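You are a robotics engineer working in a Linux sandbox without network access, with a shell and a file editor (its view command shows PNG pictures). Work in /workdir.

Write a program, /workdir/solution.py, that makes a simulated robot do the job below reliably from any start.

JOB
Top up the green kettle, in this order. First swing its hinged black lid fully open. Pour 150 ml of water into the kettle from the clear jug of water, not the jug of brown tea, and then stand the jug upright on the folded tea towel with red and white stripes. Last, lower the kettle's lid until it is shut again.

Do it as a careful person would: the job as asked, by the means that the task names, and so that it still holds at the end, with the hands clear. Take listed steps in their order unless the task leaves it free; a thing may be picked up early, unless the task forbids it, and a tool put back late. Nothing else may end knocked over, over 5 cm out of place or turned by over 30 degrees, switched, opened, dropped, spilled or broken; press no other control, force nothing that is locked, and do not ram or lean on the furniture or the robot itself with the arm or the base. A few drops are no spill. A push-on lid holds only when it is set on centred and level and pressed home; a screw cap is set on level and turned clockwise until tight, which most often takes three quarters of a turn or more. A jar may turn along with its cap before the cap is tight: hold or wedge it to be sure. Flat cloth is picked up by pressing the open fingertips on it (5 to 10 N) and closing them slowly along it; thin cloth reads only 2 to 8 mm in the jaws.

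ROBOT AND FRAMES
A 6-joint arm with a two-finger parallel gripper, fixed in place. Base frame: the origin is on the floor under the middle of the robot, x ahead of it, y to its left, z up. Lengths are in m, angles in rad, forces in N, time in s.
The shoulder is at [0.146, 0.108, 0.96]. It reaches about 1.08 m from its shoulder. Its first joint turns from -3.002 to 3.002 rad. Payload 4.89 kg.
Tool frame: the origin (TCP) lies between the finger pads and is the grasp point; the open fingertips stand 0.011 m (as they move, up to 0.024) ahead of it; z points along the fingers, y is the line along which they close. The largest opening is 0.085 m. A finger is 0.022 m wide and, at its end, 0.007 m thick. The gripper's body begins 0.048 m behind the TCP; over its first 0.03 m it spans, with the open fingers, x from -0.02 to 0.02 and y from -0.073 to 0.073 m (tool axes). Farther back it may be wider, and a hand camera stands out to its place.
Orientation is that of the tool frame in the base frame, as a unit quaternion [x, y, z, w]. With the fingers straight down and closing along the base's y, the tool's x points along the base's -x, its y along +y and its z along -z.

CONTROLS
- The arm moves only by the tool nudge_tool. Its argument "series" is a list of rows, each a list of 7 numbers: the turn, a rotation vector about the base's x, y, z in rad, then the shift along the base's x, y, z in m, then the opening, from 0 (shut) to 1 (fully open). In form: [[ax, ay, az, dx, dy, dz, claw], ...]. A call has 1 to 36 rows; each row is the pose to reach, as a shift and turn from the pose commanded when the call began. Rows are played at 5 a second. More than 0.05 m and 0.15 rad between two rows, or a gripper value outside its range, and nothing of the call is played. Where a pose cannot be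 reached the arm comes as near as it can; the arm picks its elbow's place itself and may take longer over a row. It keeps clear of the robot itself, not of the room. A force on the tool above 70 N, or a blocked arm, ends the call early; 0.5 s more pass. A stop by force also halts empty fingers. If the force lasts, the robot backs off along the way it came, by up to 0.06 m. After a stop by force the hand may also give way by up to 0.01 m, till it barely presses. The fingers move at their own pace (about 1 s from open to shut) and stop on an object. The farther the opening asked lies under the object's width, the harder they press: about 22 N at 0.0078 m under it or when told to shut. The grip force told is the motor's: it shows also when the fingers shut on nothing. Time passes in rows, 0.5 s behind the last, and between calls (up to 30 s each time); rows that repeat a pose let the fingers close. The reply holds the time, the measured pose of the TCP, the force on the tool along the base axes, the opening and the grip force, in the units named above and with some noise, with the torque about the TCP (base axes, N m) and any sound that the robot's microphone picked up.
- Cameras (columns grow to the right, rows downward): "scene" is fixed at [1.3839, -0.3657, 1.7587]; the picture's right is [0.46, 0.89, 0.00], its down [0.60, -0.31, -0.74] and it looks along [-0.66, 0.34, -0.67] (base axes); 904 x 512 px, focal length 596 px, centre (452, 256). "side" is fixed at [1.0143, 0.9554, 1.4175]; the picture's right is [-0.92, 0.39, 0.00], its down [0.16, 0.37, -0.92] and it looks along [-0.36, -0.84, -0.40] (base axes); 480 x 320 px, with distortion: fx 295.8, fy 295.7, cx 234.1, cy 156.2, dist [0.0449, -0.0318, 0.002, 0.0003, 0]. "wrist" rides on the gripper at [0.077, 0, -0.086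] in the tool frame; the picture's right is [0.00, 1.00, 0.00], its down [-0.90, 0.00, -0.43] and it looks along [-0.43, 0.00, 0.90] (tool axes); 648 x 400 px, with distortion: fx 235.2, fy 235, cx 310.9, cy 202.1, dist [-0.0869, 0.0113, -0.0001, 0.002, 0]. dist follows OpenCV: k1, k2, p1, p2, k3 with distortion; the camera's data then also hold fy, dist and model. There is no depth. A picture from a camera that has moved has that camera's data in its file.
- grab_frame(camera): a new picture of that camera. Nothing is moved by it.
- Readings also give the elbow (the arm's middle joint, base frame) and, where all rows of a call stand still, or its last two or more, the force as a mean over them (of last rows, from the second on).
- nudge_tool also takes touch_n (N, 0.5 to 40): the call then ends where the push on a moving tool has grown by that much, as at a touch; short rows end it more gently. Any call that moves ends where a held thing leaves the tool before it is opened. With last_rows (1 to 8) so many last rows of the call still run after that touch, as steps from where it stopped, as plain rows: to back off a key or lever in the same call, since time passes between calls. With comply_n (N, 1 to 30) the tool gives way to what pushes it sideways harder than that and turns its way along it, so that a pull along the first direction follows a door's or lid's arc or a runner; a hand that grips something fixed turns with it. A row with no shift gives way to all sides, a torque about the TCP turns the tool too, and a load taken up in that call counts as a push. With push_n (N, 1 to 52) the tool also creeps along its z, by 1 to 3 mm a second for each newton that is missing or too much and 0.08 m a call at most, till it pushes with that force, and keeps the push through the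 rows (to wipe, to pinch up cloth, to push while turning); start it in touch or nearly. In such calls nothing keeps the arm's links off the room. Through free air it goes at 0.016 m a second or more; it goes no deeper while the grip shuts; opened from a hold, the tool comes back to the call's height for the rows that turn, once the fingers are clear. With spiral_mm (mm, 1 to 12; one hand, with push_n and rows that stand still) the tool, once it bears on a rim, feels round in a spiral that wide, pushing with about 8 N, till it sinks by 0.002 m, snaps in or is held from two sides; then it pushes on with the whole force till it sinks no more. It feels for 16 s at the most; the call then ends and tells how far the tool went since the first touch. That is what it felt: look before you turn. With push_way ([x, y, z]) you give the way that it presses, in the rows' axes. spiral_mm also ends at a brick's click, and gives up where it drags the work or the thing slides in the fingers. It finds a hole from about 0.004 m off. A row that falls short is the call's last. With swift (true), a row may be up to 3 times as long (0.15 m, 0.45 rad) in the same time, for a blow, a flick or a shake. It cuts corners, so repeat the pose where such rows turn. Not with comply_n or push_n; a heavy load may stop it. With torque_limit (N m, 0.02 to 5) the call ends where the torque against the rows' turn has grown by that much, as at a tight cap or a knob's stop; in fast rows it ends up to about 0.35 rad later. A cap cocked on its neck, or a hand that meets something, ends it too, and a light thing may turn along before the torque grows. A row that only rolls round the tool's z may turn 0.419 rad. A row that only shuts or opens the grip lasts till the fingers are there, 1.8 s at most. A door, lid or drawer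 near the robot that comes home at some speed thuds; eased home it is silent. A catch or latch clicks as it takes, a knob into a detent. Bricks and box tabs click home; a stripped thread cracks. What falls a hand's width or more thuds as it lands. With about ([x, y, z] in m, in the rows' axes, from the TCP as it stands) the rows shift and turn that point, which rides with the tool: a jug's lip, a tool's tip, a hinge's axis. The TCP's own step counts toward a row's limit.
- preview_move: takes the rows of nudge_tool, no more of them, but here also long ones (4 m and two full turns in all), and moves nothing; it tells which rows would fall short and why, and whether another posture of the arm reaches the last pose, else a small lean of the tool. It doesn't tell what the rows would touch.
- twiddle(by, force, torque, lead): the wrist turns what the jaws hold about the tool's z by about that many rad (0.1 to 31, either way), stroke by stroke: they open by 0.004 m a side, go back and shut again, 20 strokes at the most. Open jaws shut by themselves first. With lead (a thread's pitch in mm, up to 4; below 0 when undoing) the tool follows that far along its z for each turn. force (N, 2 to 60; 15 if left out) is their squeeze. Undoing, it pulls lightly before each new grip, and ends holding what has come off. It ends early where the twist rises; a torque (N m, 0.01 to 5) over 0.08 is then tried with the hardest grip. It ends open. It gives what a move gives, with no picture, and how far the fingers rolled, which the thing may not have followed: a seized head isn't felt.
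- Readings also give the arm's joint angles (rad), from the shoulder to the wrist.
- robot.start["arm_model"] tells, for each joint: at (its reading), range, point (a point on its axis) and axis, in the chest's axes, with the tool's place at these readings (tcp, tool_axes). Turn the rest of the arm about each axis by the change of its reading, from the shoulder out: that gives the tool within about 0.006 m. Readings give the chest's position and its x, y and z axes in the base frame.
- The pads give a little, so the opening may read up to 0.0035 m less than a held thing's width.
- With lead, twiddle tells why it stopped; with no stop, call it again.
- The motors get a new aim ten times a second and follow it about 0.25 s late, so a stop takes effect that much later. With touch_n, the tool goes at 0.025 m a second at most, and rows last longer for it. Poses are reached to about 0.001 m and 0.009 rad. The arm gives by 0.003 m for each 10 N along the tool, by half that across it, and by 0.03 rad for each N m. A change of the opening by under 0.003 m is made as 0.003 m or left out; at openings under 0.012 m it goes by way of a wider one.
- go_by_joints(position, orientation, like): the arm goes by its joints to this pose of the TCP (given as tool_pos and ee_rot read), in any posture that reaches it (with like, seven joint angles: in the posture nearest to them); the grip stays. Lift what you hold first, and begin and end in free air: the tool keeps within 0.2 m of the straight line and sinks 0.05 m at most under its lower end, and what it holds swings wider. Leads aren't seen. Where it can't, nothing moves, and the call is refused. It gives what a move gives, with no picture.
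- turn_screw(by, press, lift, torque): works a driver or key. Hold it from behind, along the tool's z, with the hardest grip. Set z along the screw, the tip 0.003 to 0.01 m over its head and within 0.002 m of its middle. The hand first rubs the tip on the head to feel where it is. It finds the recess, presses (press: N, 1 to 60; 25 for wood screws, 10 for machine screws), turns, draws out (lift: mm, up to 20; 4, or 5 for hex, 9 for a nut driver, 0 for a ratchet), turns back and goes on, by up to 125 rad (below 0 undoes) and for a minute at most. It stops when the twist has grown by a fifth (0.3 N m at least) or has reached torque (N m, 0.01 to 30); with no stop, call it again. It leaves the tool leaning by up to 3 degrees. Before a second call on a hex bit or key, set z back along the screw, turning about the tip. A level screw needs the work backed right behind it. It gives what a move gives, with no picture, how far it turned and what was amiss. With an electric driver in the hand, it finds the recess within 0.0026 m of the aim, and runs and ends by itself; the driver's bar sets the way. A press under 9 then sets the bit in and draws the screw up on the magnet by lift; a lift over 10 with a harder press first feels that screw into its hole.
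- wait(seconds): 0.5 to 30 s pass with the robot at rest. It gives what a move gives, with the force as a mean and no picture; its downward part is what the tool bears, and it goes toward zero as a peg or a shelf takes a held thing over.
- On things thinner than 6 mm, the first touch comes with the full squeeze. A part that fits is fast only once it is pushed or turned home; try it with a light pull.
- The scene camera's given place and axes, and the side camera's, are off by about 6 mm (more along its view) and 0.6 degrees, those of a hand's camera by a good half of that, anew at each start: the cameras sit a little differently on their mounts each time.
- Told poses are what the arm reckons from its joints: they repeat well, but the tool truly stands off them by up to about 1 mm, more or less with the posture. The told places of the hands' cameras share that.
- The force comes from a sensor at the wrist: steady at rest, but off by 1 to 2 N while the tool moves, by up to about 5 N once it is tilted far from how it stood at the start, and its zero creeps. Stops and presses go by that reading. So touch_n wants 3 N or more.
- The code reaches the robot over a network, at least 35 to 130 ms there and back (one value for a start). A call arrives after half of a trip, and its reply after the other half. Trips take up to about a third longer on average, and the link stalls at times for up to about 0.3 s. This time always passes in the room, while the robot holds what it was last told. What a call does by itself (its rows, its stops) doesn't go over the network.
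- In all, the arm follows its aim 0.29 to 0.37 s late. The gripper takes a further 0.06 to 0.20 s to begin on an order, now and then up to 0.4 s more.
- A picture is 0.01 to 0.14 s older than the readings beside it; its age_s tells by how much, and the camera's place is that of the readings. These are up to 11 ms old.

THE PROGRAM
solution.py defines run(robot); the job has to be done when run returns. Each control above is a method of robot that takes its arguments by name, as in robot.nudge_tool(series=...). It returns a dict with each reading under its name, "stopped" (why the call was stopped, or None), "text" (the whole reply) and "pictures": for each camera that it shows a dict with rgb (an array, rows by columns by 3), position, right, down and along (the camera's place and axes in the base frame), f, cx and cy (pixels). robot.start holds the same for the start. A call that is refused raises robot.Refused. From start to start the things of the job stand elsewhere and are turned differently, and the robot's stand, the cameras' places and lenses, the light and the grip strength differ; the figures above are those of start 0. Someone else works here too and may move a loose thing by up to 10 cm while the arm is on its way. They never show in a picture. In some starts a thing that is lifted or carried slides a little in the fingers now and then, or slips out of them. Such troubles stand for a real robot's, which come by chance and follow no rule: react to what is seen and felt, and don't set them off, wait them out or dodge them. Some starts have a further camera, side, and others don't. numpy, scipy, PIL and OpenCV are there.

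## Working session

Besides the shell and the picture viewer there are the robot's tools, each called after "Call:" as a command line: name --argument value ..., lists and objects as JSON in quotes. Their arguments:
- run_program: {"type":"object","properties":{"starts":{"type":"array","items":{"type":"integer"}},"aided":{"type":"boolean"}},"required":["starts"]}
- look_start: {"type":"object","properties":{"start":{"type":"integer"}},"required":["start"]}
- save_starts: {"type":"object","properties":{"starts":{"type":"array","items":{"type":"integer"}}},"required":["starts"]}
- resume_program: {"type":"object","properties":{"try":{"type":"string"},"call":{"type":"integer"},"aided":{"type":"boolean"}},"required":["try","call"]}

Start 0 reads:
time: 0.0
tool_pos: [0.4185, -0.1137, 1.3455]
ee_rot: [0.001, 1.0, 0.0, 0.0]
contact_force: [0.0, 0.0, 0.0]
ft_torque: [0.0, 0.0, 0.0]
grip_width: 0.0851
finger_force: 0.1
joint angles: [-0.672, -0.188, 0.0, 1.194, 1.005, 1.571, -0.67]
elbow: [0.0022, 0.0551, 1.3769]
chest position: [-0.0001, 0.0001, 0.9599]
chest axes: [[1.0, -0.0002, 0.0], [0.0002, 1.0, 0.0], [0.0, 0.0, 1.0]]
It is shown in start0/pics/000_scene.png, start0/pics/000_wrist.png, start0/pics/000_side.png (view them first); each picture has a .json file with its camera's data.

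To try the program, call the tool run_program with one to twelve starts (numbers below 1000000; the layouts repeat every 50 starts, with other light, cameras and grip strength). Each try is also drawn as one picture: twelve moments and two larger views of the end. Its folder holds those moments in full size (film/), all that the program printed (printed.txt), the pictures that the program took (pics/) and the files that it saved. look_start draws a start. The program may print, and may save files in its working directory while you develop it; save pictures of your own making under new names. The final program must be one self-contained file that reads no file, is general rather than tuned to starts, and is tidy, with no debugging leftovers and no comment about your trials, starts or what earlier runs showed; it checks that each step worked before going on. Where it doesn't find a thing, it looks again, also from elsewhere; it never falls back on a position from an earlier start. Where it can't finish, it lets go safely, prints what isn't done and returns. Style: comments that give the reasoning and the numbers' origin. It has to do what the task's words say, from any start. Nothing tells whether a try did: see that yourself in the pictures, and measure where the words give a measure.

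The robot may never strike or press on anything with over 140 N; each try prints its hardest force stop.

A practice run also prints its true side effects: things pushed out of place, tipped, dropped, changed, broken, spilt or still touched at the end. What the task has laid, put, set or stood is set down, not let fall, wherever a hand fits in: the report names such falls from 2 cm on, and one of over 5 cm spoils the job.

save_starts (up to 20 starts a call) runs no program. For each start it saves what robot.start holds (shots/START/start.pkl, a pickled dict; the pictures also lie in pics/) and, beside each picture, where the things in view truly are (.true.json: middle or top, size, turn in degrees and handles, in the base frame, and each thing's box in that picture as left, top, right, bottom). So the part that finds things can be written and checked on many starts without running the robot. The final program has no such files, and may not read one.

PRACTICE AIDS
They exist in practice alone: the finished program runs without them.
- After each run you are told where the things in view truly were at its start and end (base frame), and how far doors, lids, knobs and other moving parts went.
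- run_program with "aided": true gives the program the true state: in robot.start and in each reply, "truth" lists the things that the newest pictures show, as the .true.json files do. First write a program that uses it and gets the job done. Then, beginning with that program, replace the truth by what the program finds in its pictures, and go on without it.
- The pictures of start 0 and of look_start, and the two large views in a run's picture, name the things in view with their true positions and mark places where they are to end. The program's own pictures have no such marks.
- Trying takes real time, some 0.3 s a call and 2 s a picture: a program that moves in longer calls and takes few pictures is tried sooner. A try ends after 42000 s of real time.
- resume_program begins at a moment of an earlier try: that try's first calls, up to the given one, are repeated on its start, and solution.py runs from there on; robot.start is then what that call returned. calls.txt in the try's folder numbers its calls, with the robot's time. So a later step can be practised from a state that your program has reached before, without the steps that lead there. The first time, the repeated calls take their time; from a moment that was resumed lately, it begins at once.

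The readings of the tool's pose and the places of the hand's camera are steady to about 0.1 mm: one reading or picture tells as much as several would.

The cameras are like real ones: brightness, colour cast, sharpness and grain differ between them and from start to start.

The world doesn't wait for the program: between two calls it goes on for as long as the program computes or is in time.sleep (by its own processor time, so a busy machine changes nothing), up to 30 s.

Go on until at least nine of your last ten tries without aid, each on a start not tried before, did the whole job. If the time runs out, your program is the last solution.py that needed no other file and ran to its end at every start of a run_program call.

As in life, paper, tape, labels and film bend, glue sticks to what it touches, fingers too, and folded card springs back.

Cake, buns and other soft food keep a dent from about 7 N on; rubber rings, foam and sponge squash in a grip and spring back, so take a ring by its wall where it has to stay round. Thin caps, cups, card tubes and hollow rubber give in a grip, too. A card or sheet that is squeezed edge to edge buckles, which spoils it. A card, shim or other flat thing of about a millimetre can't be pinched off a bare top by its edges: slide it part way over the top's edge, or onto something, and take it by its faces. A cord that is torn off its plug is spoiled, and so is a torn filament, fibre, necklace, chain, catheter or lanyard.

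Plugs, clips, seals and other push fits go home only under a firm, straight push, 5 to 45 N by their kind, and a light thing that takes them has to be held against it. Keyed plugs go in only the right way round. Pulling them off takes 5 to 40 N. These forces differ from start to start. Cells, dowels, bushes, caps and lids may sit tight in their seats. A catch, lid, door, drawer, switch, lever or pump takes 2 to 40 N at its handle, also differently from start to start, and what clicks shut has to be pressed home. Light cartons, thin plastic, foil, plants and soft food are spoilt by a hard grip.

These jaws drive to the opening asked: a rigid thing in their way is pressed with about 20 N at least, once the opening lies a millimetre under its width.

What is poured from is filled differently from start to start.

```bash
cd /workdir; ls -laR . | head -50; cat start0/pics/*.json; nproc; free -g; python3 -c "import cv2, scipy, numpy; print(cv2.__version__, scipy.__version__, numpy.__version__)"; pip list 2>/dev/null
```

```text
.:
total 16
drwxr-xr-x  4 agent agent 4096 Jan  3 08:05 .
drwxr-xr-x 22 root  root  4096 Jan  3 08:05 ..
drwxr-xr-x  2 agent agent 4096 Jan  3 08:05 pics
drwxr-xr-x  3 agent agent 4096 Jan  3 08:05 start0

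./pics:
total 8
drwxr-xr-x 2 agent agent 4096 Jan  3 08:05 .
drwxr-xr-x 4 agent agent 4096 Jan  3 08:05 ..

./start0:
total 12
drwxr-xr-x 3 agent agent 4096 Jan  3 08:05 .
drwxr-xr-x 4 agent agent 4096 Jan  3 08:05 ..
drwxr-xr-x 2 agent agent 4096 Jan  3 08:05 pics

./start0/pics:
total 1276
drwxr-xr-x 2 agent agent   4096 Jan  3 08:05 .
drwxr-xr-x 3 agent agent   4096 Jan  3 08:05 ..
-rw-r--r-- 1 agent agent    195 Jan  1  1970 000_scene.json
-rw-r--r-- 1 agent agent 695109 Jan  1  1970 000_scene.png
-rw-r--r-- 1 agent agent    275 Jan  1  1970 000_side.json
-rw-r--r-- 1 agent agent 246437 Jan  1  1970 000_side.png
-rw-r--r-- 1 agent agent    273 Jan  1  1970 000_wrist.json
-rw-r--r-- 1 agent agent 338088 Jan  1  1970 000_wrist.png
{"position": [1.3839, -0.3657, 1.7587], "right": [0.4573, 0.8893, 0.0], "down": [0.5961, -0.3065, -0.7421], "along": [-0.66, 0.3394, -0.6703], "f": 595.5, "cx": 452.0, "cy": 256.0, "age_s": 0.08}{"position": [1.0143, 0.9554, 1.4175], "right": [-0.9216, 0.3881, 0.0], "down": [0.1561, 0.3706, -0.9156], "along": [-0.3554, -0.8438, -0.4021], "f": 295.8, "cx": 234.1, "cy": 156.2, "fy": 295.7, "dist": [0.0449, -0.0318, 0.002, 0.0003, 0], "model": "radial", "age_s": 0.102}{"position": [0.342, -0.1141, 1.4313], "right": [0.0027, 1.0, -0.001], "down": [0.9021, -0.002, 0.4315], "along": [0.4315, -0.0021, -0.9021], "f": 235.2, "cx": 310.9, "cy": 202.1, "fy": 235.0, "dist": [-0.0869, 0.0113, -0.0001, 0.002, 0], "model": "radial", "age_s": 0.103}2
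               total        used        free      shared  buff/cache   available
Mem:               3           0           3           0           0           3
Swap:              0           0           0
4.12.0 1.16.1 2.3.5
```

View /workdir/start0/pics/000_scene.png

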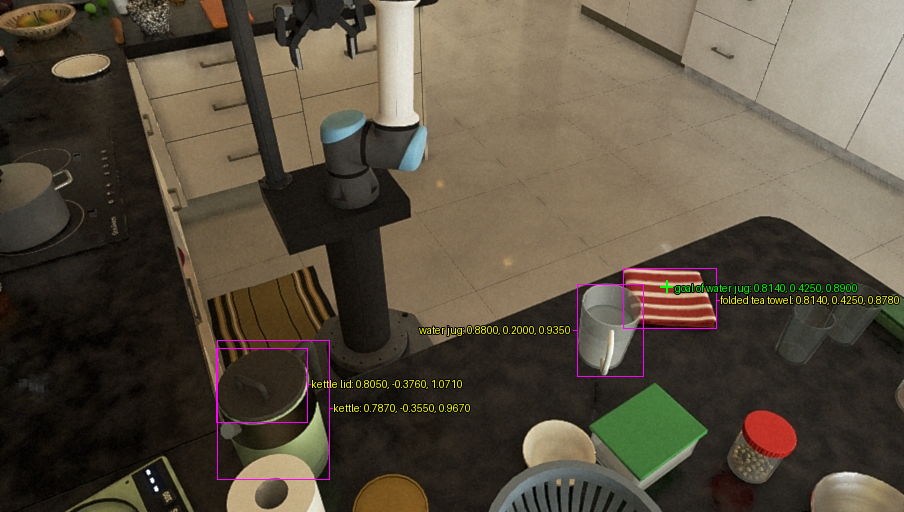

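View /workdir/start0/pics/000_wrist.png

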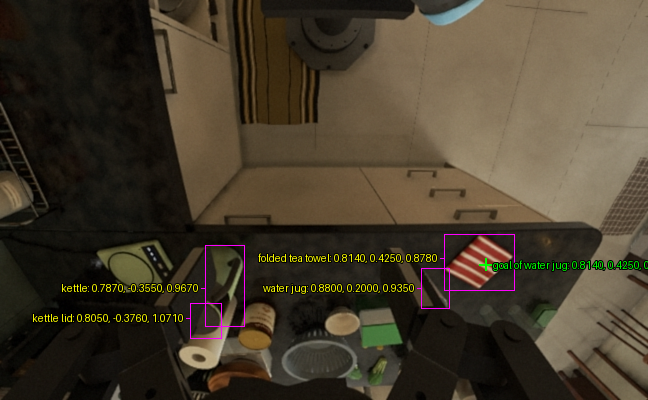

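View /workdir/start0/pics/000_side.png

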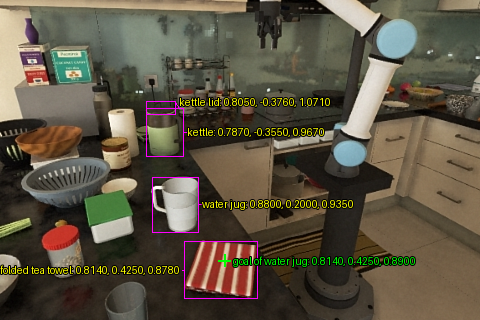

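Call:
save_starts --starts '[0,1,2,3,4,5,6,7,8,9,10,11,12,13,14,15,16,17,18,19]'

```text
shots/0: start.pkl, pics/000_scene.true.json, pics/000_wrist.true.json, pics/000_side.true.json
shots/1: start.pkl, pics/000_scene.true.json, pics/000_wrist.true.json, pics/000_side.true.json
shots/2: start.pkl, pics/000_scene.true.json, pics/000_wrist.true.json, pics/000_side.true.json
shots/3: start.pkl, pics/000_scene.true.json, pics/000_wrist.true.json, pics/000_side.true.json
shots/4: start.pkl, pics/000_scene.true.json, pics/000_wrist.true.json, pics/000_side.true.json
shots/5: start.pkl, pics/000_scene.true.json, pics/000_wrist.true.json, pics/000_side.true.json
shots/6: start.pkl, pics/000_scene.true.json, pics/000_wrist.true.json, pics/000_side.true.json
shots/7: start.pkl, pics/000_scene.true.json, pics/000_wrist.true.json, pics/000_side.true.json
shots/8: start.pkl, pics/000_scene.true.json, pics/000_wrist.true.json, pics/000_side.true.json
shots/9: start.pkl, pics/000_scene.true.json, pics/000_wrist.true.json, pics/000_side.true.json
shots/10: start.pkl, pics/000_scene.true.json, pics/000_wrist.true.json, pics/000_side.true.json
shots/11: start.pkl, pics/000_scene.true.json, pics/000_wrist.true.json, pics/000_side.true.json
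shots/12: start.pkl, pics/000_scene.true.json, pics/000_wrist.true.json, pics/000_side.true.json
shots/13: start.pkl, pics/000_scene.true.json, pics/000_wrist.true.json, pics/000_side.true.json
shots/14: start.pkl, pics/000_scene.true.json, pics/000_wrist.true.json, pics/000_side.true.json
shots/15: start.pkl, pics/000_scene.true.json, pics/000_wrist.true.json, pics/000_side.true.json
shots/16: start.pkl, pics/000_scene.true.json, pics/000_wrist.true.json, pics/000_side.true.json
shots/17: start.pkl, pics/000_scene.true.json, pics/000_wrist.true.json, pics/000_side.true.json
shots/18: start.pkl, pics/000_scene.true.json, pics/000_wrist.true.json, pics/000_side.true.json
shots/19: start.pkl, pics/000_scene.true.json, pics/000_wrist.true.json, pics/000_side.true.json
```

```bash
cd /workdir; ls -R shots/0 shots/1; cat shots/0/pics/000_scene.true.json; echo; cat shots/1/pics/000_scene.true.json; python3 -c "
import pickle
d=pickle.load(open('shots/0/start.pkl','rb'))
for k,v in d.items():
    if k=='pictures':
        for c,p in v.items(): print(c,{a:(b if a!='rgb' else b.shape) for a,b in p.items()})
    else: print(k,v)
"
```

```text
shots/0:
pics
start.pkl

shots/0/pics:
000_scene.json
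000_scene.png
000_scene.true.json
000_side.json
000_side.png
000_side.true.json
000_wrist.json
000_wrist.png
000_wrist.true.json

shots/1:
pics
start.pkl

shots/1/pics:
000_scene.json
000_scene.png
000_scene.true.json
000_side.json
000_side.png
000_side.true.json
000_wrist.json
000_wrist.png
000_wrist.true.json
{"time_s": 0.0, "things": [{"name": "kettle lid", "centre": [0.805, -0.376, 1.071], "handles": [[0.817, -0.391, 1.098]], "moves": "turns", "axis": [-0.77, -0.63, 0.0], "pivot": [0.765, -0.327, 1.07], "now": -0.0, "shut_open": [0.0, 95.0], "box": [216, 348, 307, 422]}, {"name": "water jug", "centre": [0.88, 0.2, 0.935], "size": [0.146, 0.099, 0.13], "yaw": -38.0, "tilt": 0, "foot_top_z": [0.87, 1.0], "box": [577, 284, 643, 376]}, {"name": "kettle", "centre": [0.787, -0.355, 0.967], "size": [0.184, 0.132, 0.195], "yaw": 129.0, "tilt": 0, "foot_top_z": [0.87, 1.065], "box": [217, 340, 329, 479]}, {"name": "folded tea towel", "centre": [0.814, 0.425, 0.878], "size": [0.158, 0.164, 0.017], "yaw": 149.0, "tilt": 0, "foot_top_z": [0.869, 0.887], "box": [623, 268, 716, 328]}]}
{"time_s": 0.0, "things": [{"name": "kettle lid", "centre": [0.675, -0.239, 1.071], "handles": [[0.657, -0.232, 1.098]], "moves": "turns", "axis": [0.36, 0.93, 0.0], "pivot": [0.734, -0.261, 1.07], "now": -0.0, "shut_open": [0.0, 95.0], "box": [423, 312, 511, 392]}, {"name": "water jug", "centre": [0.745, 0.03, 0.935], "size": [0.146, 0.099, 0.13], "yaw": 13.0, "tilt": 0, "foot_top_z": [0.87, 1.0], "box": [518, 231, 599, 314]}, {"name": "kettle", "centre": [0.7, -0.248, 0.967], "size": [0.184, 0.132, 0.195], "yaw": -21.0, "tilt": 0, "foot_top_z": [0.87, 1.065], "box": [422, 314, 528, 445]}, {"name": "folded tea towel", "centre": [0.734, 0.257, 0.878], "size": [0.158, 0.164, 0.017], "yaw": -14.0, "tilt":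 0, "foot_top_z": [0.869, 0.887], "box": [528, 177, 627, 254]}]}stopped None
text time: 0.0
tool_pos: [0.4185, -0.1137, 1.3455]
ee_rot: [0.001, 1.0, 0.0, 0.0]
contact_force: [0.0, 0.0, 0.0]
ft_torque: [0.0, 0.0, 0.0]
grip_width: 0.0851
finger_force: 0.1
joint angles: [-0.672, -0.188, 0.0, 1.194, 1.005, 1.571, -0.67]
elbow: [0.0022, 0.0551, 1.3769]
chest position: [-0.0001, 0.0001, 0.9599]
chest axes: [[1.0, -0.0002, 0.0], [0.0002, 1.0, 0.0], [0.0, 0.0, 1.0]]
time 0.0
tool_pos [0.4185, -0.1137, 1.3455]
ee_rot [0.001, 1.0, 0.0, 0.0]
contact_force [0.0, 0.0, 0.0]
ft_torque [0.0, 0.0, 0.0]
grip_width 0.0851
finger_force 0.1
joint angles [-0.672, -0.188, 0.0, 1.194, 1.005, 1.571, -0.67]
elbow [0.0022, 0.0551, 1.3769]
chest position [-0.0001, 0.0001, 0.9599]
chest axes [[1.0, -0.0002, 0.0], [0.0002, 1.0, 0.0], [0.0, 0.0, 1.0]]
scene {'position': array([ 1.3839, -0.3657,  1.7587]), 'right': array([0.4573, 0.8893, 0.    ]), 'down': array([ 0.5961, -0.3065, -0.7421]), 'along': array([-0.66  ,  0.3394, -0.6703]), 'f': 595.5, 'cx': 452.0, 'cy': 256.0, 'age_s': 0.08, 'rgb': (512, 904, 3)}
wrist {'position': array([ 0.342 , -0.1141,  1.4313]), 'right': array([ 0.0027,  1.    , -0.001 ]), 'down': array([ 0.9021, -0.002 ,  0.4315]), 'along': array([ 0.4315, -0.0021, -0.9021]), 'f': 235.2, 'cx': 310.9, 'cy': 202.1, 'fy': 235.0, 'dist': array([-0.0869,  0.0113, -0.0001,  0.002 ,  0.    ]), 'model': 'radial', 'age_s': 0.103, 'rgb': (400, 648, 3)}
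side {'position': array([1.0143, 0.9554, 1.4175]), 'right': array([-0.9216,  0.3881,  0.    ]), 'down': array([ 0.1561,  0.3706, -0.9156]), 'along': array([-0.3554, -0.8438, -0.4021]), 'f': 295.8, 'cx': 234.1, 'cy': 156.2, 'fy': 295.7, 'dist': array([ 0.0449, -0.0318,  0.002 ,  0.0003,  0.    ]), 'model': 'radial', 'age_s': 0.102, 'rgb': (320, 480, 3)}
arm_model {'at': [-0.67178, -0.18884, 0.0, 1.1945, 1.00601, 1.5708, -0.67108], 'range': [[-2.96706, 2.96706], [-1.65806, 1.95477], [0.0, 0.0], [0.03491, 2.86234], [-1.15192, 4.76475], [-2.96706, 2.96706], [-3.05433, 3.05433]], 'point': [[0.06, 0.0, 0.0], [0.1459, 0.108, 0.0], [0.1459, 0.108, 0.0], [0.0019, 0.0551, 0.4174], [0.261, -0.1509, 0.6274], [0.34, -0.0515, 0.6274], [0.4184, -0.1137, 0.5274]], 'axis': [[0.0, 0.0, 1.0], [0.6224, 0.7827, 0.0], [0.0, 0.0, 0.0], [0.6224, 0.7827, 0.0], [-0.6224, -0.7827, 0.0], [-0.7827, 0.6224, -0.0005], [0.0004, -0.0003, -1.0]], 'slides': [False, False, False, False, False, False, False], 'tcp': [0.4184, -0.1138, 0.3854], 'tool_axes': [[-1.0, 0.0007, -0.0004], [0.0007, 1.0, -0.0003], [0.0004, -0.0003, -1.0]]}
```

```bash
cd /workdir; cat > summ.py <<'E'
import json,glob,pickle,sys,os
import numpy as np
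for s in sorted(int(x) for x in os.listdir('shots')):
    d=pickle.load(open(f'shots/{s}/start.pkl','rb'))
    T={}
    for f in glob.glob(f'shots/{s}/pics/*.true.json'):
        for t in json.load(open(f))['things']: T[t['name']]=t
    print(s,'tool',d['tool_pos'],'chest',d['chest position'],list(d['pictures']),d['pictures']['scene']['position'],d['pictures']['scene']['f'],d['pictures']['wrist']['f'])
    for n,t in sorted(T.items()):
        print('    ',n,t['centre'],t.get('size'),t.get('yaw'),t.get('foot_top_z'),t.get('shut_open',''))
E
python3 summ.py
```

```text
0 tool [0.4185, -0.1137, 1.3455] chest [-0.0001, 0.0001, 0.9599] ['scene', 'wrist', 'side'] [ 1.3839 -0.3657  1.7587] 595.5 235.2
     folded tea towel [0.814, 0.425, 0.878] [0.158, 0.164, 0.017] 149.0 [0.869, 0.887] 
     kettle [0.787, -0.355, 0.967] [0.184, 0.132, 0.195] 129.0 [0.87, 1.065] 
     kettle lid [0.805, -0.376, 1.071] None None None [0.0, 95.0]
     water jug [0.88, 0.2, 0.935] [0.146, 0.099, 0.13] -38.0 [0.87, 1.0] 
1 tool [0.388, -0.007, 1.3328] chest [0.0, 0.0001, 0.96] ['scene', 'wrist', 'side'] [ 0.7994 -0.5857  1.7619] 553.2 235.2
     folded tea towel [0.734, 0.257, 0.878] [0.158, 0.164, 0.017] -14.0 [0.869, 0.887] 
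     kettle [0.7, -0.248, 0.967] [0.184, 0.132, 0.195] -21.0 [0.87, 1.065] 
     kettle lid [0.675, -0.239, 1.071] None None None [0.0, 95.0]
     water jug [0.745, 0.03, 0.935] [0.146, 0.099, 0.13] 13.0 [0.87, 1.0] 
2 tool [0.3779, 0.0893, 1.3596] chest [-0.0002, 0.0001, 0.96] ['scene', 'wrist', 'side'] [1.1003 0.5232 1.8038] 474.5 235.2
     folded tea towel [0.891, 0.365, 0.878] [0.158, 0.164, 0.017] 19.0 [0.869, 0.887] 
     kettle [0.85, -0.025, 0.967] [0.184, 0.132, 0.195] -179.0 [0.87, 1.065] 
     kettle lid [0.877, -0.025, 1.071] None None None [0.0, 95.0]
     water jug [0.898, 0.161, 0.935] [0.146, 0.099, 0.13] 19.0 [0.87, 1.0] 
3 tool [0.3672, -0.1259, 1.2983] chest [0.0001, -0.0, 0.9599] ['scene', 'wrist', 'side'] [ 0.724  -0.4119  1.9616] 452.4 235.2
     folded tea towel [0.759, 0.546, 0.878] [0.158, 0.164, 0.017] 39.0 [0.869, 0.887] 
     kettle [0.725, -0.236, 0.967] [0.184, 0.132, 0.195] -101.0 [0.87, 1.065] 
     kettle lid [0.73, -0.209, 1.071] None None None [0.0, 95.0]
     water jug [0.813, 0.135, 0.935] [0.146, 0.099, 0.13] -90.0 [0.87, 1.0] 
4 tool [0.4611, -0.1093, 1.276] chest [0.0002, -0.0002, 0.9602] ['scene', 'wrist', 'side'] [0.5759 0.9319 1.6428] 430.8 235.2
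     folded tea towel [0.807, 0.449, 0.878] [0.158, 0.164, 0.017] 147.0 [0.869, 0.887] 
     kettle [0.732, -0.16, 0.967] [0.184, 0.132, 0.195] 150.0 [0.87, 1.065] 
     kettle lid [0.756, -0.174, 1.071] None None None [0.0, 95.0]
     water jug [0.726, 0.084, 0.935] [0.146, 0.099, 0.13] -154.0 [0.87, 1.0] 
5 tool [0.3043, -0.2404, 1.3715] chest [0.0, 0.0002, 0.96] ['scene', 'wrist', 'side'] [1.0245 1.007  2.1364] 561.8 235.2
     folded tea towel [0.823, 0.486, 0.878] [0.158, 0.164, 0.017] 170.0 [0.869, 0.887] 
     kettle [0.738, -0.152, 0.967] [0.184, 0.132, 0.195] -22.0 [0.87, 1.065] 
     kettle lid [0.713, -0.142, 1.071] None None None [0.0, 95.0]
     water jug [0.822, 0.083, 0.935] [0.146, 0.099, 0.13] 59.0 [0.87, 1.0] 
6 tool [0.3521, -0.163, 1.3093] chest [0.0001, -0.0001, 0.9599] ['scene', 'wrist', 'side'] [ 0.7172 -0.5273  1.8972] 472.6 235.2
     folded tea towel [0.778, 0.439, 0.878] [0.158, 0.164, 0.017] -114.0 [0.869, 0.887] 
     kettle [0.737, -0.287, 0.967] [0.184, 0.132, 0.195] -94.0 [0.87, 1.065] 
     kettle lid [0.739, -0.26, 1.071] None None None [0.0, 95.0]
     water jug [0.726, 0.052, 0.935] [0.146, 0.099, 0.13] -97.0 [0.87, 1.0] 
7 tool [0.3405, -0.1863, 1.3128] chest [0.0, -0.0002, 0.96] ['scene', 'wrist', 'side'] [1.3578 0.3626 1.6253] 496.7 235.2
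     folded tea towel [0.854, 0.3, 0.878] [0.158, 0.164, 0.017] -160.0 [0.869, 0.887] 
     kettle [0.681, -0.259, 0.967] [0.184, 0.132, 0.195] 39.0 [0.87, 1.065] 
     kettle lid [0.66, -0.276, 1.071] None None None [0.0, 95.0]
     water jug [0.654, -0.045, 0.935] [0.146, 0.099, 0.13] 99.0 [0.87, 1.0] 
8 tool [0.3045, -0.2403, 1.3862] chest [-0.0, -0.0001, 0.9598] ['scene', 'wrist', 'side'] [ 0.8812 -0.4639  1.8326] 607.0 235.2
     folded tea towel [0.731, 0.275, 0.878] [0.158, 0.164, 0.017] 31.0 [0.869, 0.887] 
     kettle [0.756, -0.132, 0.967] [0.184, 0.132, 0.195] -1.0 [0.87, 1.065] 
     kettle lid [0.729, -0.131, 1.071] None None None [0.0, 95.0]
     water jug [0.759, 0.036, 0.935] [0.146, 0.099, 0.13] 140.0 [0.87, 1.0] 
9 tool [0.4309, 0.1462, 1.2762] chest [0.0002, -0.0001, 0.9599] ['scene', 'wrist', 'side'] [ 1.1973 -0.2435  1.9283] 703.4 235.2
     folded tea towel [0.764, 0.472, 0.878] [0.158, 0.164, 0.017] -148.0 [0.869, 0.887] 
     kettle [0.686, -0.324, 0.967] [0.184, 0.132, 0.195] -83.0 [0.87, 1.065] 
     kettle lid [0.683, -0.297, 1.071] None None None [0.0, 95.0]
     water jug [0.792, 0.218, 0.935] [0.146, 0.099, 0.13] -167.0 [0.87, 1.0] 
10 tool [0.3346, 0.1963, 1.3476] chest [-0.0001, 0.0, 0.9601] ['scene', 'wrist', 'side'] [ 1.1324 -0.1152  1.8192] 513.8 235.2
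     folded tea towel [0.762, 0.214, 0.878] [0.158, 0.164, 0.017] -48.0 [0.869, 0.887] 
     kettle [0.771, -0.237, 0.967] [0.184, 0.132, 0.195] 82.0 [0.87, 1.065] 
     kettle lid [0.767, -0.264, 1.071] None None None [0.0, 95.0]
     water jug [0.695, -0.002, 0.935] [0.146, 0.099, 0.13] -78.0 [0.87, 1.0] 
11 tool [0.4671, 0.0839, 1.2754] chest [0.0001, 0.0, 0.96] ['scene', 'wrist', 'side'] [1.1557 0.8235 1.7108] 473.9 235.2
     folded tea towel [0.767, 0.526, 0.878] [0.158, 0.164, 0.017] -16.0 [0.869, 0.887] 
     kettle [0.744, -0.326, 0.967] [0.184, 0.132, 0.195] -72.0 [0.87, 1.065] 
     kettle lid [0.736, -0.3, 1.071] None None None [0.0, 95.0]
     water jug [0.79, -0.022, 0.935] [0.146, 0.099, 0.13] -164.0 [0.87, 1.0] 
12 tool [0.3864, 0.0301, 1.3258] chest [-0.0001, -0.0, 0.9597] ['scene', 'wrist', 'side'] [1.069  0.5596 1.7534] 486.6 235.2
     folded tea towel [0.784, 0.31, 0.878] [0.158, 0.164, 0.017] 51.0 [0.869, 0.887] 
     kettle [0.671, -0.309, 0.967] [0.184, 0.132, 0.195] 8.0 [0.87, 1.065] 
     kettle lid [0.644, -0.313, 1.071] None None None [0.0, 95.0]
     water jug [0.739, -0.042, 0.935] [0.146, 0.099, 0.13] -60.0 [0.87, 1.0] 
13 tool [0.3399, 0.1868, 1.3076] chest [-0.0001, -0.0, 0.9601] ['scene', 'wrist', 'side'] [1.1816 0.8166 1.9415] 654.7 235.2
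     folded tea towel [0.714, 0.323, 0.878] [0.158, 0.164, 0.017] -71.0 [0.869, 0.887] 
     kettle [0.681, -0.336, 0.967] [0.184, 0.132, 0.195] -172.0 [0.87, 1.065] 
     kettle lid [0.708, -0.332, 1.071] None None None [0.0, 95.0]
     water jug [0.686, 0.109, 0.935] [0.146, 0.099, 0.13] 87.0 [0.87, 1.0] 
14 tool [0.3733, 0.1053, 1.3544] chest [-0.0001, 0.0001, 0.9601] ['scene', 'wrist', 'side'] [1.1347 0.4513 1.7386] 515.6 235.2
     folded tea towel [0.745, 0.276, 0.878] [0.158, 0.164, 0.017] 110.0 [0.869, 0.887] 
     kettle [0.769, -0.283, 0.967] [0.184, 0.132, 0.195] -91.0 [0.87, 1.065] 
     kettle lid [0.77, -0.256, 1.071] None None None [0.0, 95.0]
     water jug [0.807, -0.088, 0.935] [0.146, 0.099, 0.13] 138.0 [0.87, 1.0] 
15 tool [0.388, 0.0078, 1.3588] chest [0.0001, 0.0001, 0.9602] ['scene', 'wrist', 'side'] [ 0.9404 -0.5505  1.7652] 490.7 235.2
     folded tea towel [0.751, 0.357, 0.878] [0.158, 0.164, 0.017] 76.0 [0.869, 0.887] 
     kettle [0.752, -0.261, 0.967] [0.184, 0.132, 0.195] 162.0 [0.87, 1.065] 
     kettle lid [0.778, -0.27, 1.071] None None None [0.0, 95.0]
     water jug [0.777, -0.046, 0.935] [0.146, 0.099, 0.13] 77.0 [0.87, 1.0] 
16 tool [0.3875, -0.0257, 1.3499] chest [-0.0, -0.0, 0.9601] ['scene', 'wrist', 'side'] [1.1383 0.4321 1.7715] 474.0 235.2
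     folded tea towel [0.878, 0.263, 0.878] [0.158, 0.164, 0.017] 71.0 [0.869, 0.887] 
     kettle [0.663, -0.089, 0.967] [0.184, 0.132, 0.195] 74.0 [0.87, 1.065] 
     kettle lid [0.656, -0.115, 1.071] None None None [0.0, 95.0]
     water jug [0.654, 0.157, 0.935] [0.146, 0.099, 0.13] 72.0 [0.87, 1.0] 
17 tool [0.2974, -0.2492, 1.3226] chest [-0.0, 0.0, 0.96] ['scene', 'wrist', 'side'] [0.4716 0.8754 1.8123] 457.5 235.2
     folded tea towel [0.756, 0.47, 0.878] [0.158, 0.164, 0.017] -156.0 [0.869, 0.887] 
     kettle [0.669, -0.085, 0.967] [0.184, 0.132, 0.195] 179.0 [0.87, 1.065] 
     kettle lid [0.696, -0.085, 1.071] None None None [0.0, 95.0]
     water jug [0.713, 0.156, 0.935] [0.146, 0.099, 0.13] 80.0 [0.87, 1.0] 
18 tool [0.3234, 0.2869, 1.2765] chest [-0.0001, -0.0001, 0.96] ['scene', 'wrist', 'side'] [0.928  0.8544 1.6076] 445.2 235.2
     folded tea towel [0.805, 0.413, 0.878] [0.158, 0.164, 0.017] 64.0 [0.869, 0.887] 
     kettle [0.804, -0.198, 0.967] [0.184, 0.132, 0.195] -95.0 [0.87, 1.065] 
     kettle lid [0.806, -0.171, 1.071] None None None [0.0, 95.0]
     water jug [0.728, 0.09, 0.935] [0.146, 0.099, 0.13] 15.0 [0.87, 1.0] 
19 tool [0.4701, 0.0622, 1.2757] chest [0.0001, -0.0001, 0.9601] ['scene', 'wrist', 'side'] [0.8001 0.6687 1.7604] 430.6 235.2
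     folded tea towel [0.785, 0.285, 0.878] [0.158, 0.164, 0.017] 13.0 [0.869, 0.887] 
     kettle [0.761, -0.309, 0.967] [0.184, 0.132, 0.195] 76.0 [0.87, 1.065] 
     kettle lid [0.755, -0.335, 1.071] None None None [0.0, 95.0]
     water jug [0.84, 0.041, 0.935] [0.146, 0.099, 0.13] -8.0 [0.87, 1.0] 
```

```bash
cd /workdir; mkdir -p v; cat > mont.py <<'E'
import cv2,numpy as np,sys
def mont(files,cols,out,scale=1.0,labels=None):
    ims=[cv2.imread(f) if isinstance(f,str) else f for f in files]
    h=max(i.shape[0] for i in ims); w=max(i.shape[1] for i in ims)
    rows=(len(ims)+cols-1)//cols
    M=np.zeros((rows*h,cols*w,3),np.uint8)
    for k,i in enumerate(ims):
        i=i.copy()
        if labels: cv2.putText(i,str(labels[k]),(5,22),0,0.7,(0,255,255),2)
        M[k//cols*h:k//cols*h+i.shape[0],k%cols*w:k%cols*w+i.shape[1]]=i
    if scale!=1: M=cv2.resize(M,None,fx=scale,fy=scale,interpolation=cv2.INTER_AREA if scale<1 else cv2.INTER_CUBIC)
    cv2.imwrite(out,M)
E
python3 -c "
from mont import *
mont([f'shots/{s}/pics/000_scene.png' for s in range(1,7)],2,'v/a.png',1,list(range(1,7)))
mont([f'shots/{s}/pics/000_scene.png' for s in range(7,13)],2,'v/b.png',1,list(range(7,13)))
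"
```

```text
(no output)
```

View /workdir/v/a.png

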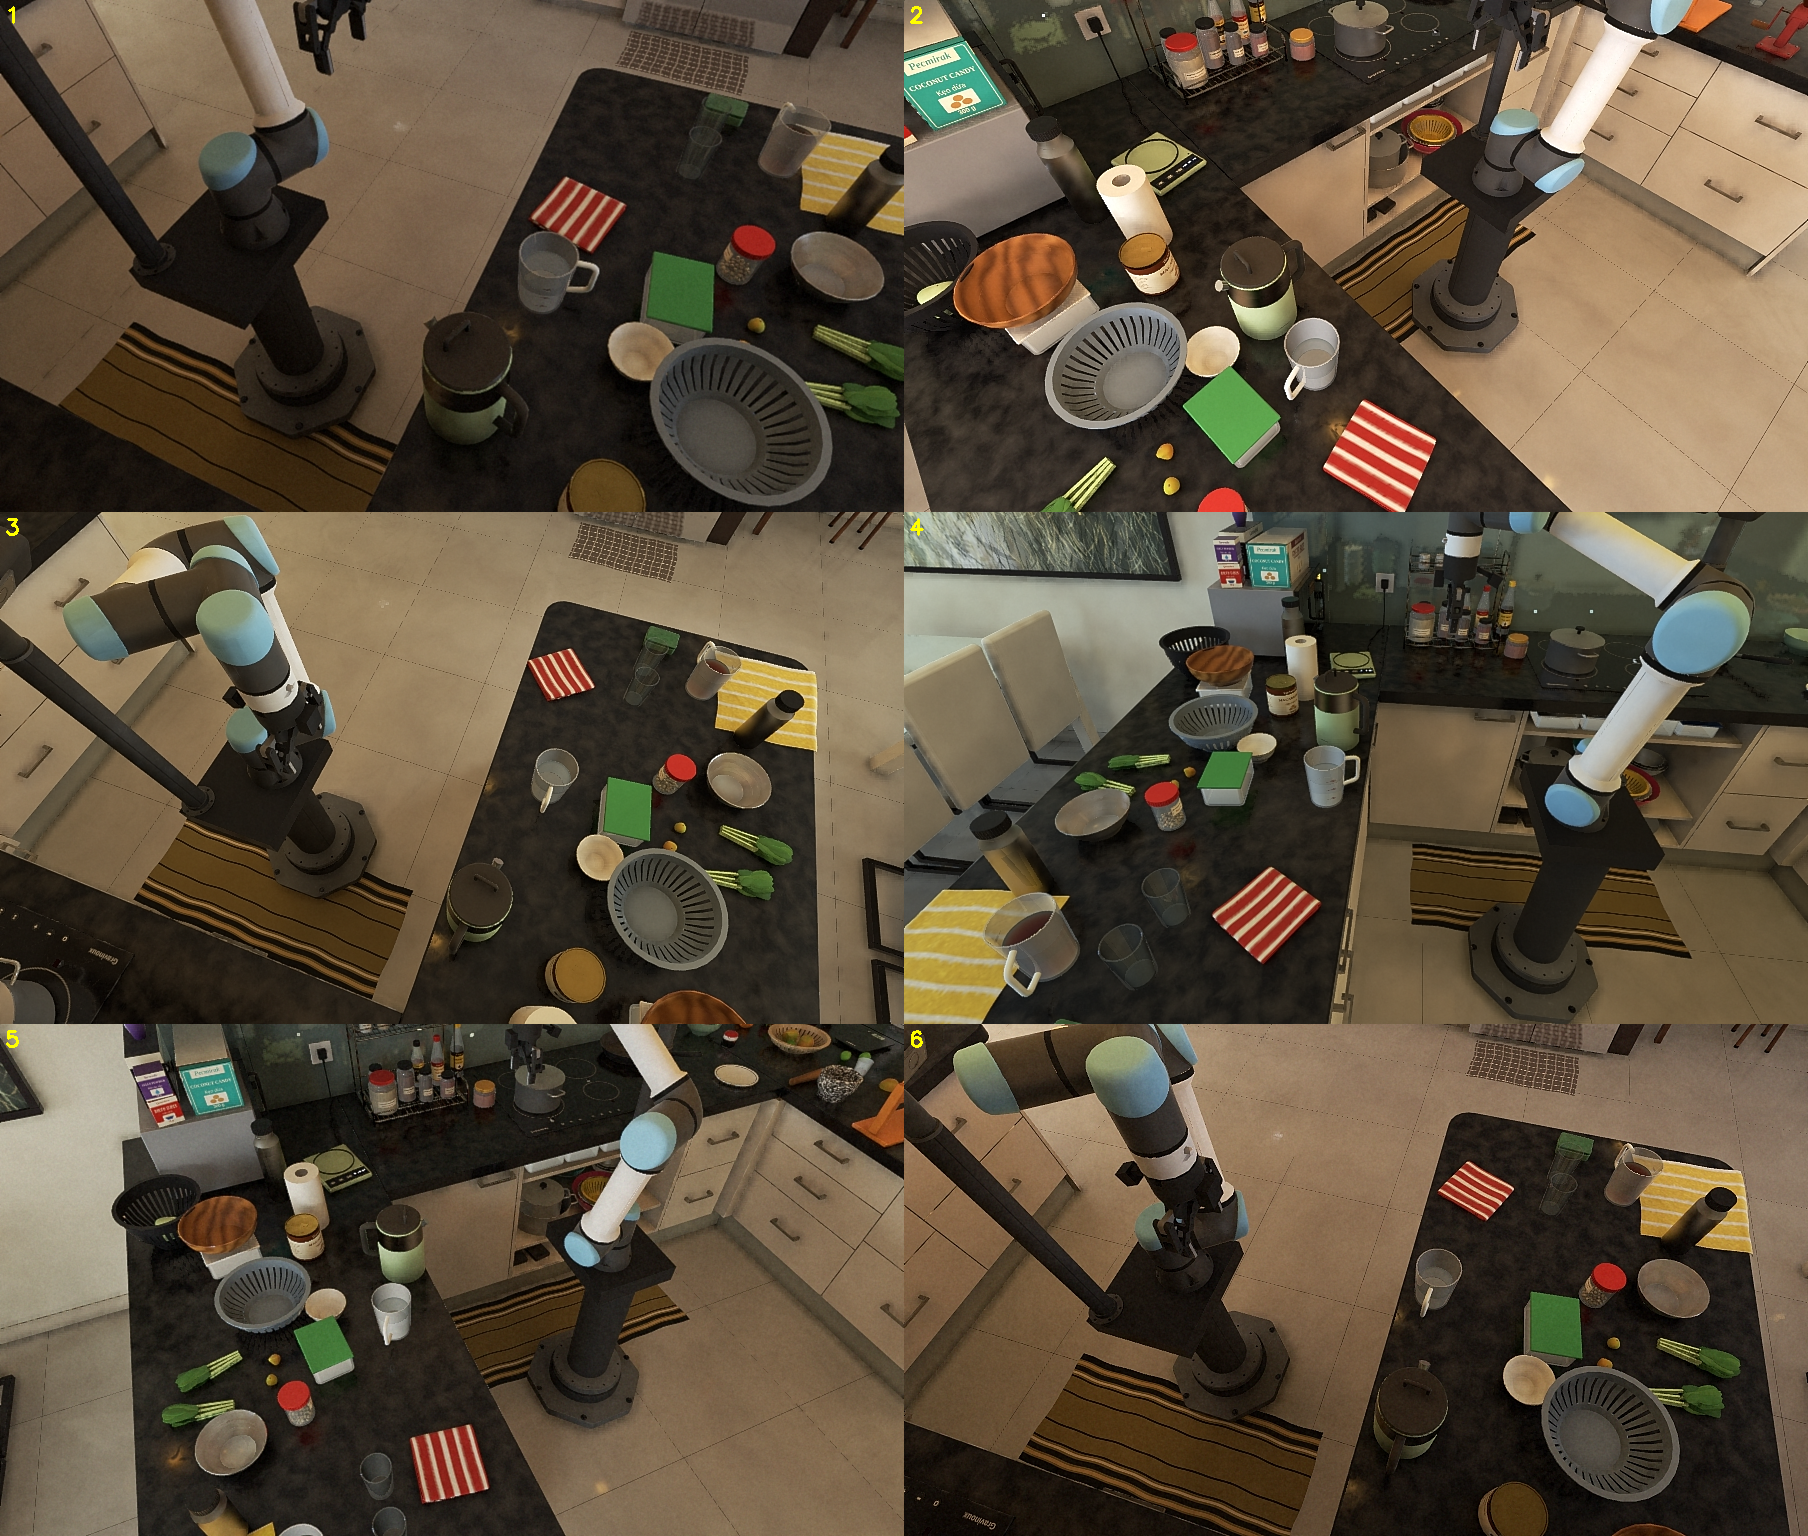

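```bash
cd /workdir; cat > crops.py <<'E'
from mont import *
import json,sys
def crops(name,cam,starts,out,cols=5,S=360):
    ims=[];L=[]
    for s in starts:
        try: T=json.load(open(f'shots/{s}/pics/000_{cam}.true.json'))
        except: continue
        im=cv2.imread(f'shots/{s}/pics/000_{cam}.png')
        for t in T['things']:
            if t['name']==name:
                l,tp,r,b=t['box'];c=((l+r)/2,(tp+b)/2);h=int(max(r-l,b-tp)*1.25)
                p=cv2.getRectSubPix(im,(h,h),c)
                p=(255*(p/255.)**0.7).astype(np.uint8)
                ims.append(cv2.resize(p,(S,S),interpolation=cv2.INTER_CUBIC));L.append(s)
    mont(ims,cols,out,1,L)
if __name__=='__main__':
    crops('kettle','scene',range(20),'v/a.png')
    crops('water jug','scene',range(20),'v/b.png')
E
python3 crops.py
```

```text
(no output)
```

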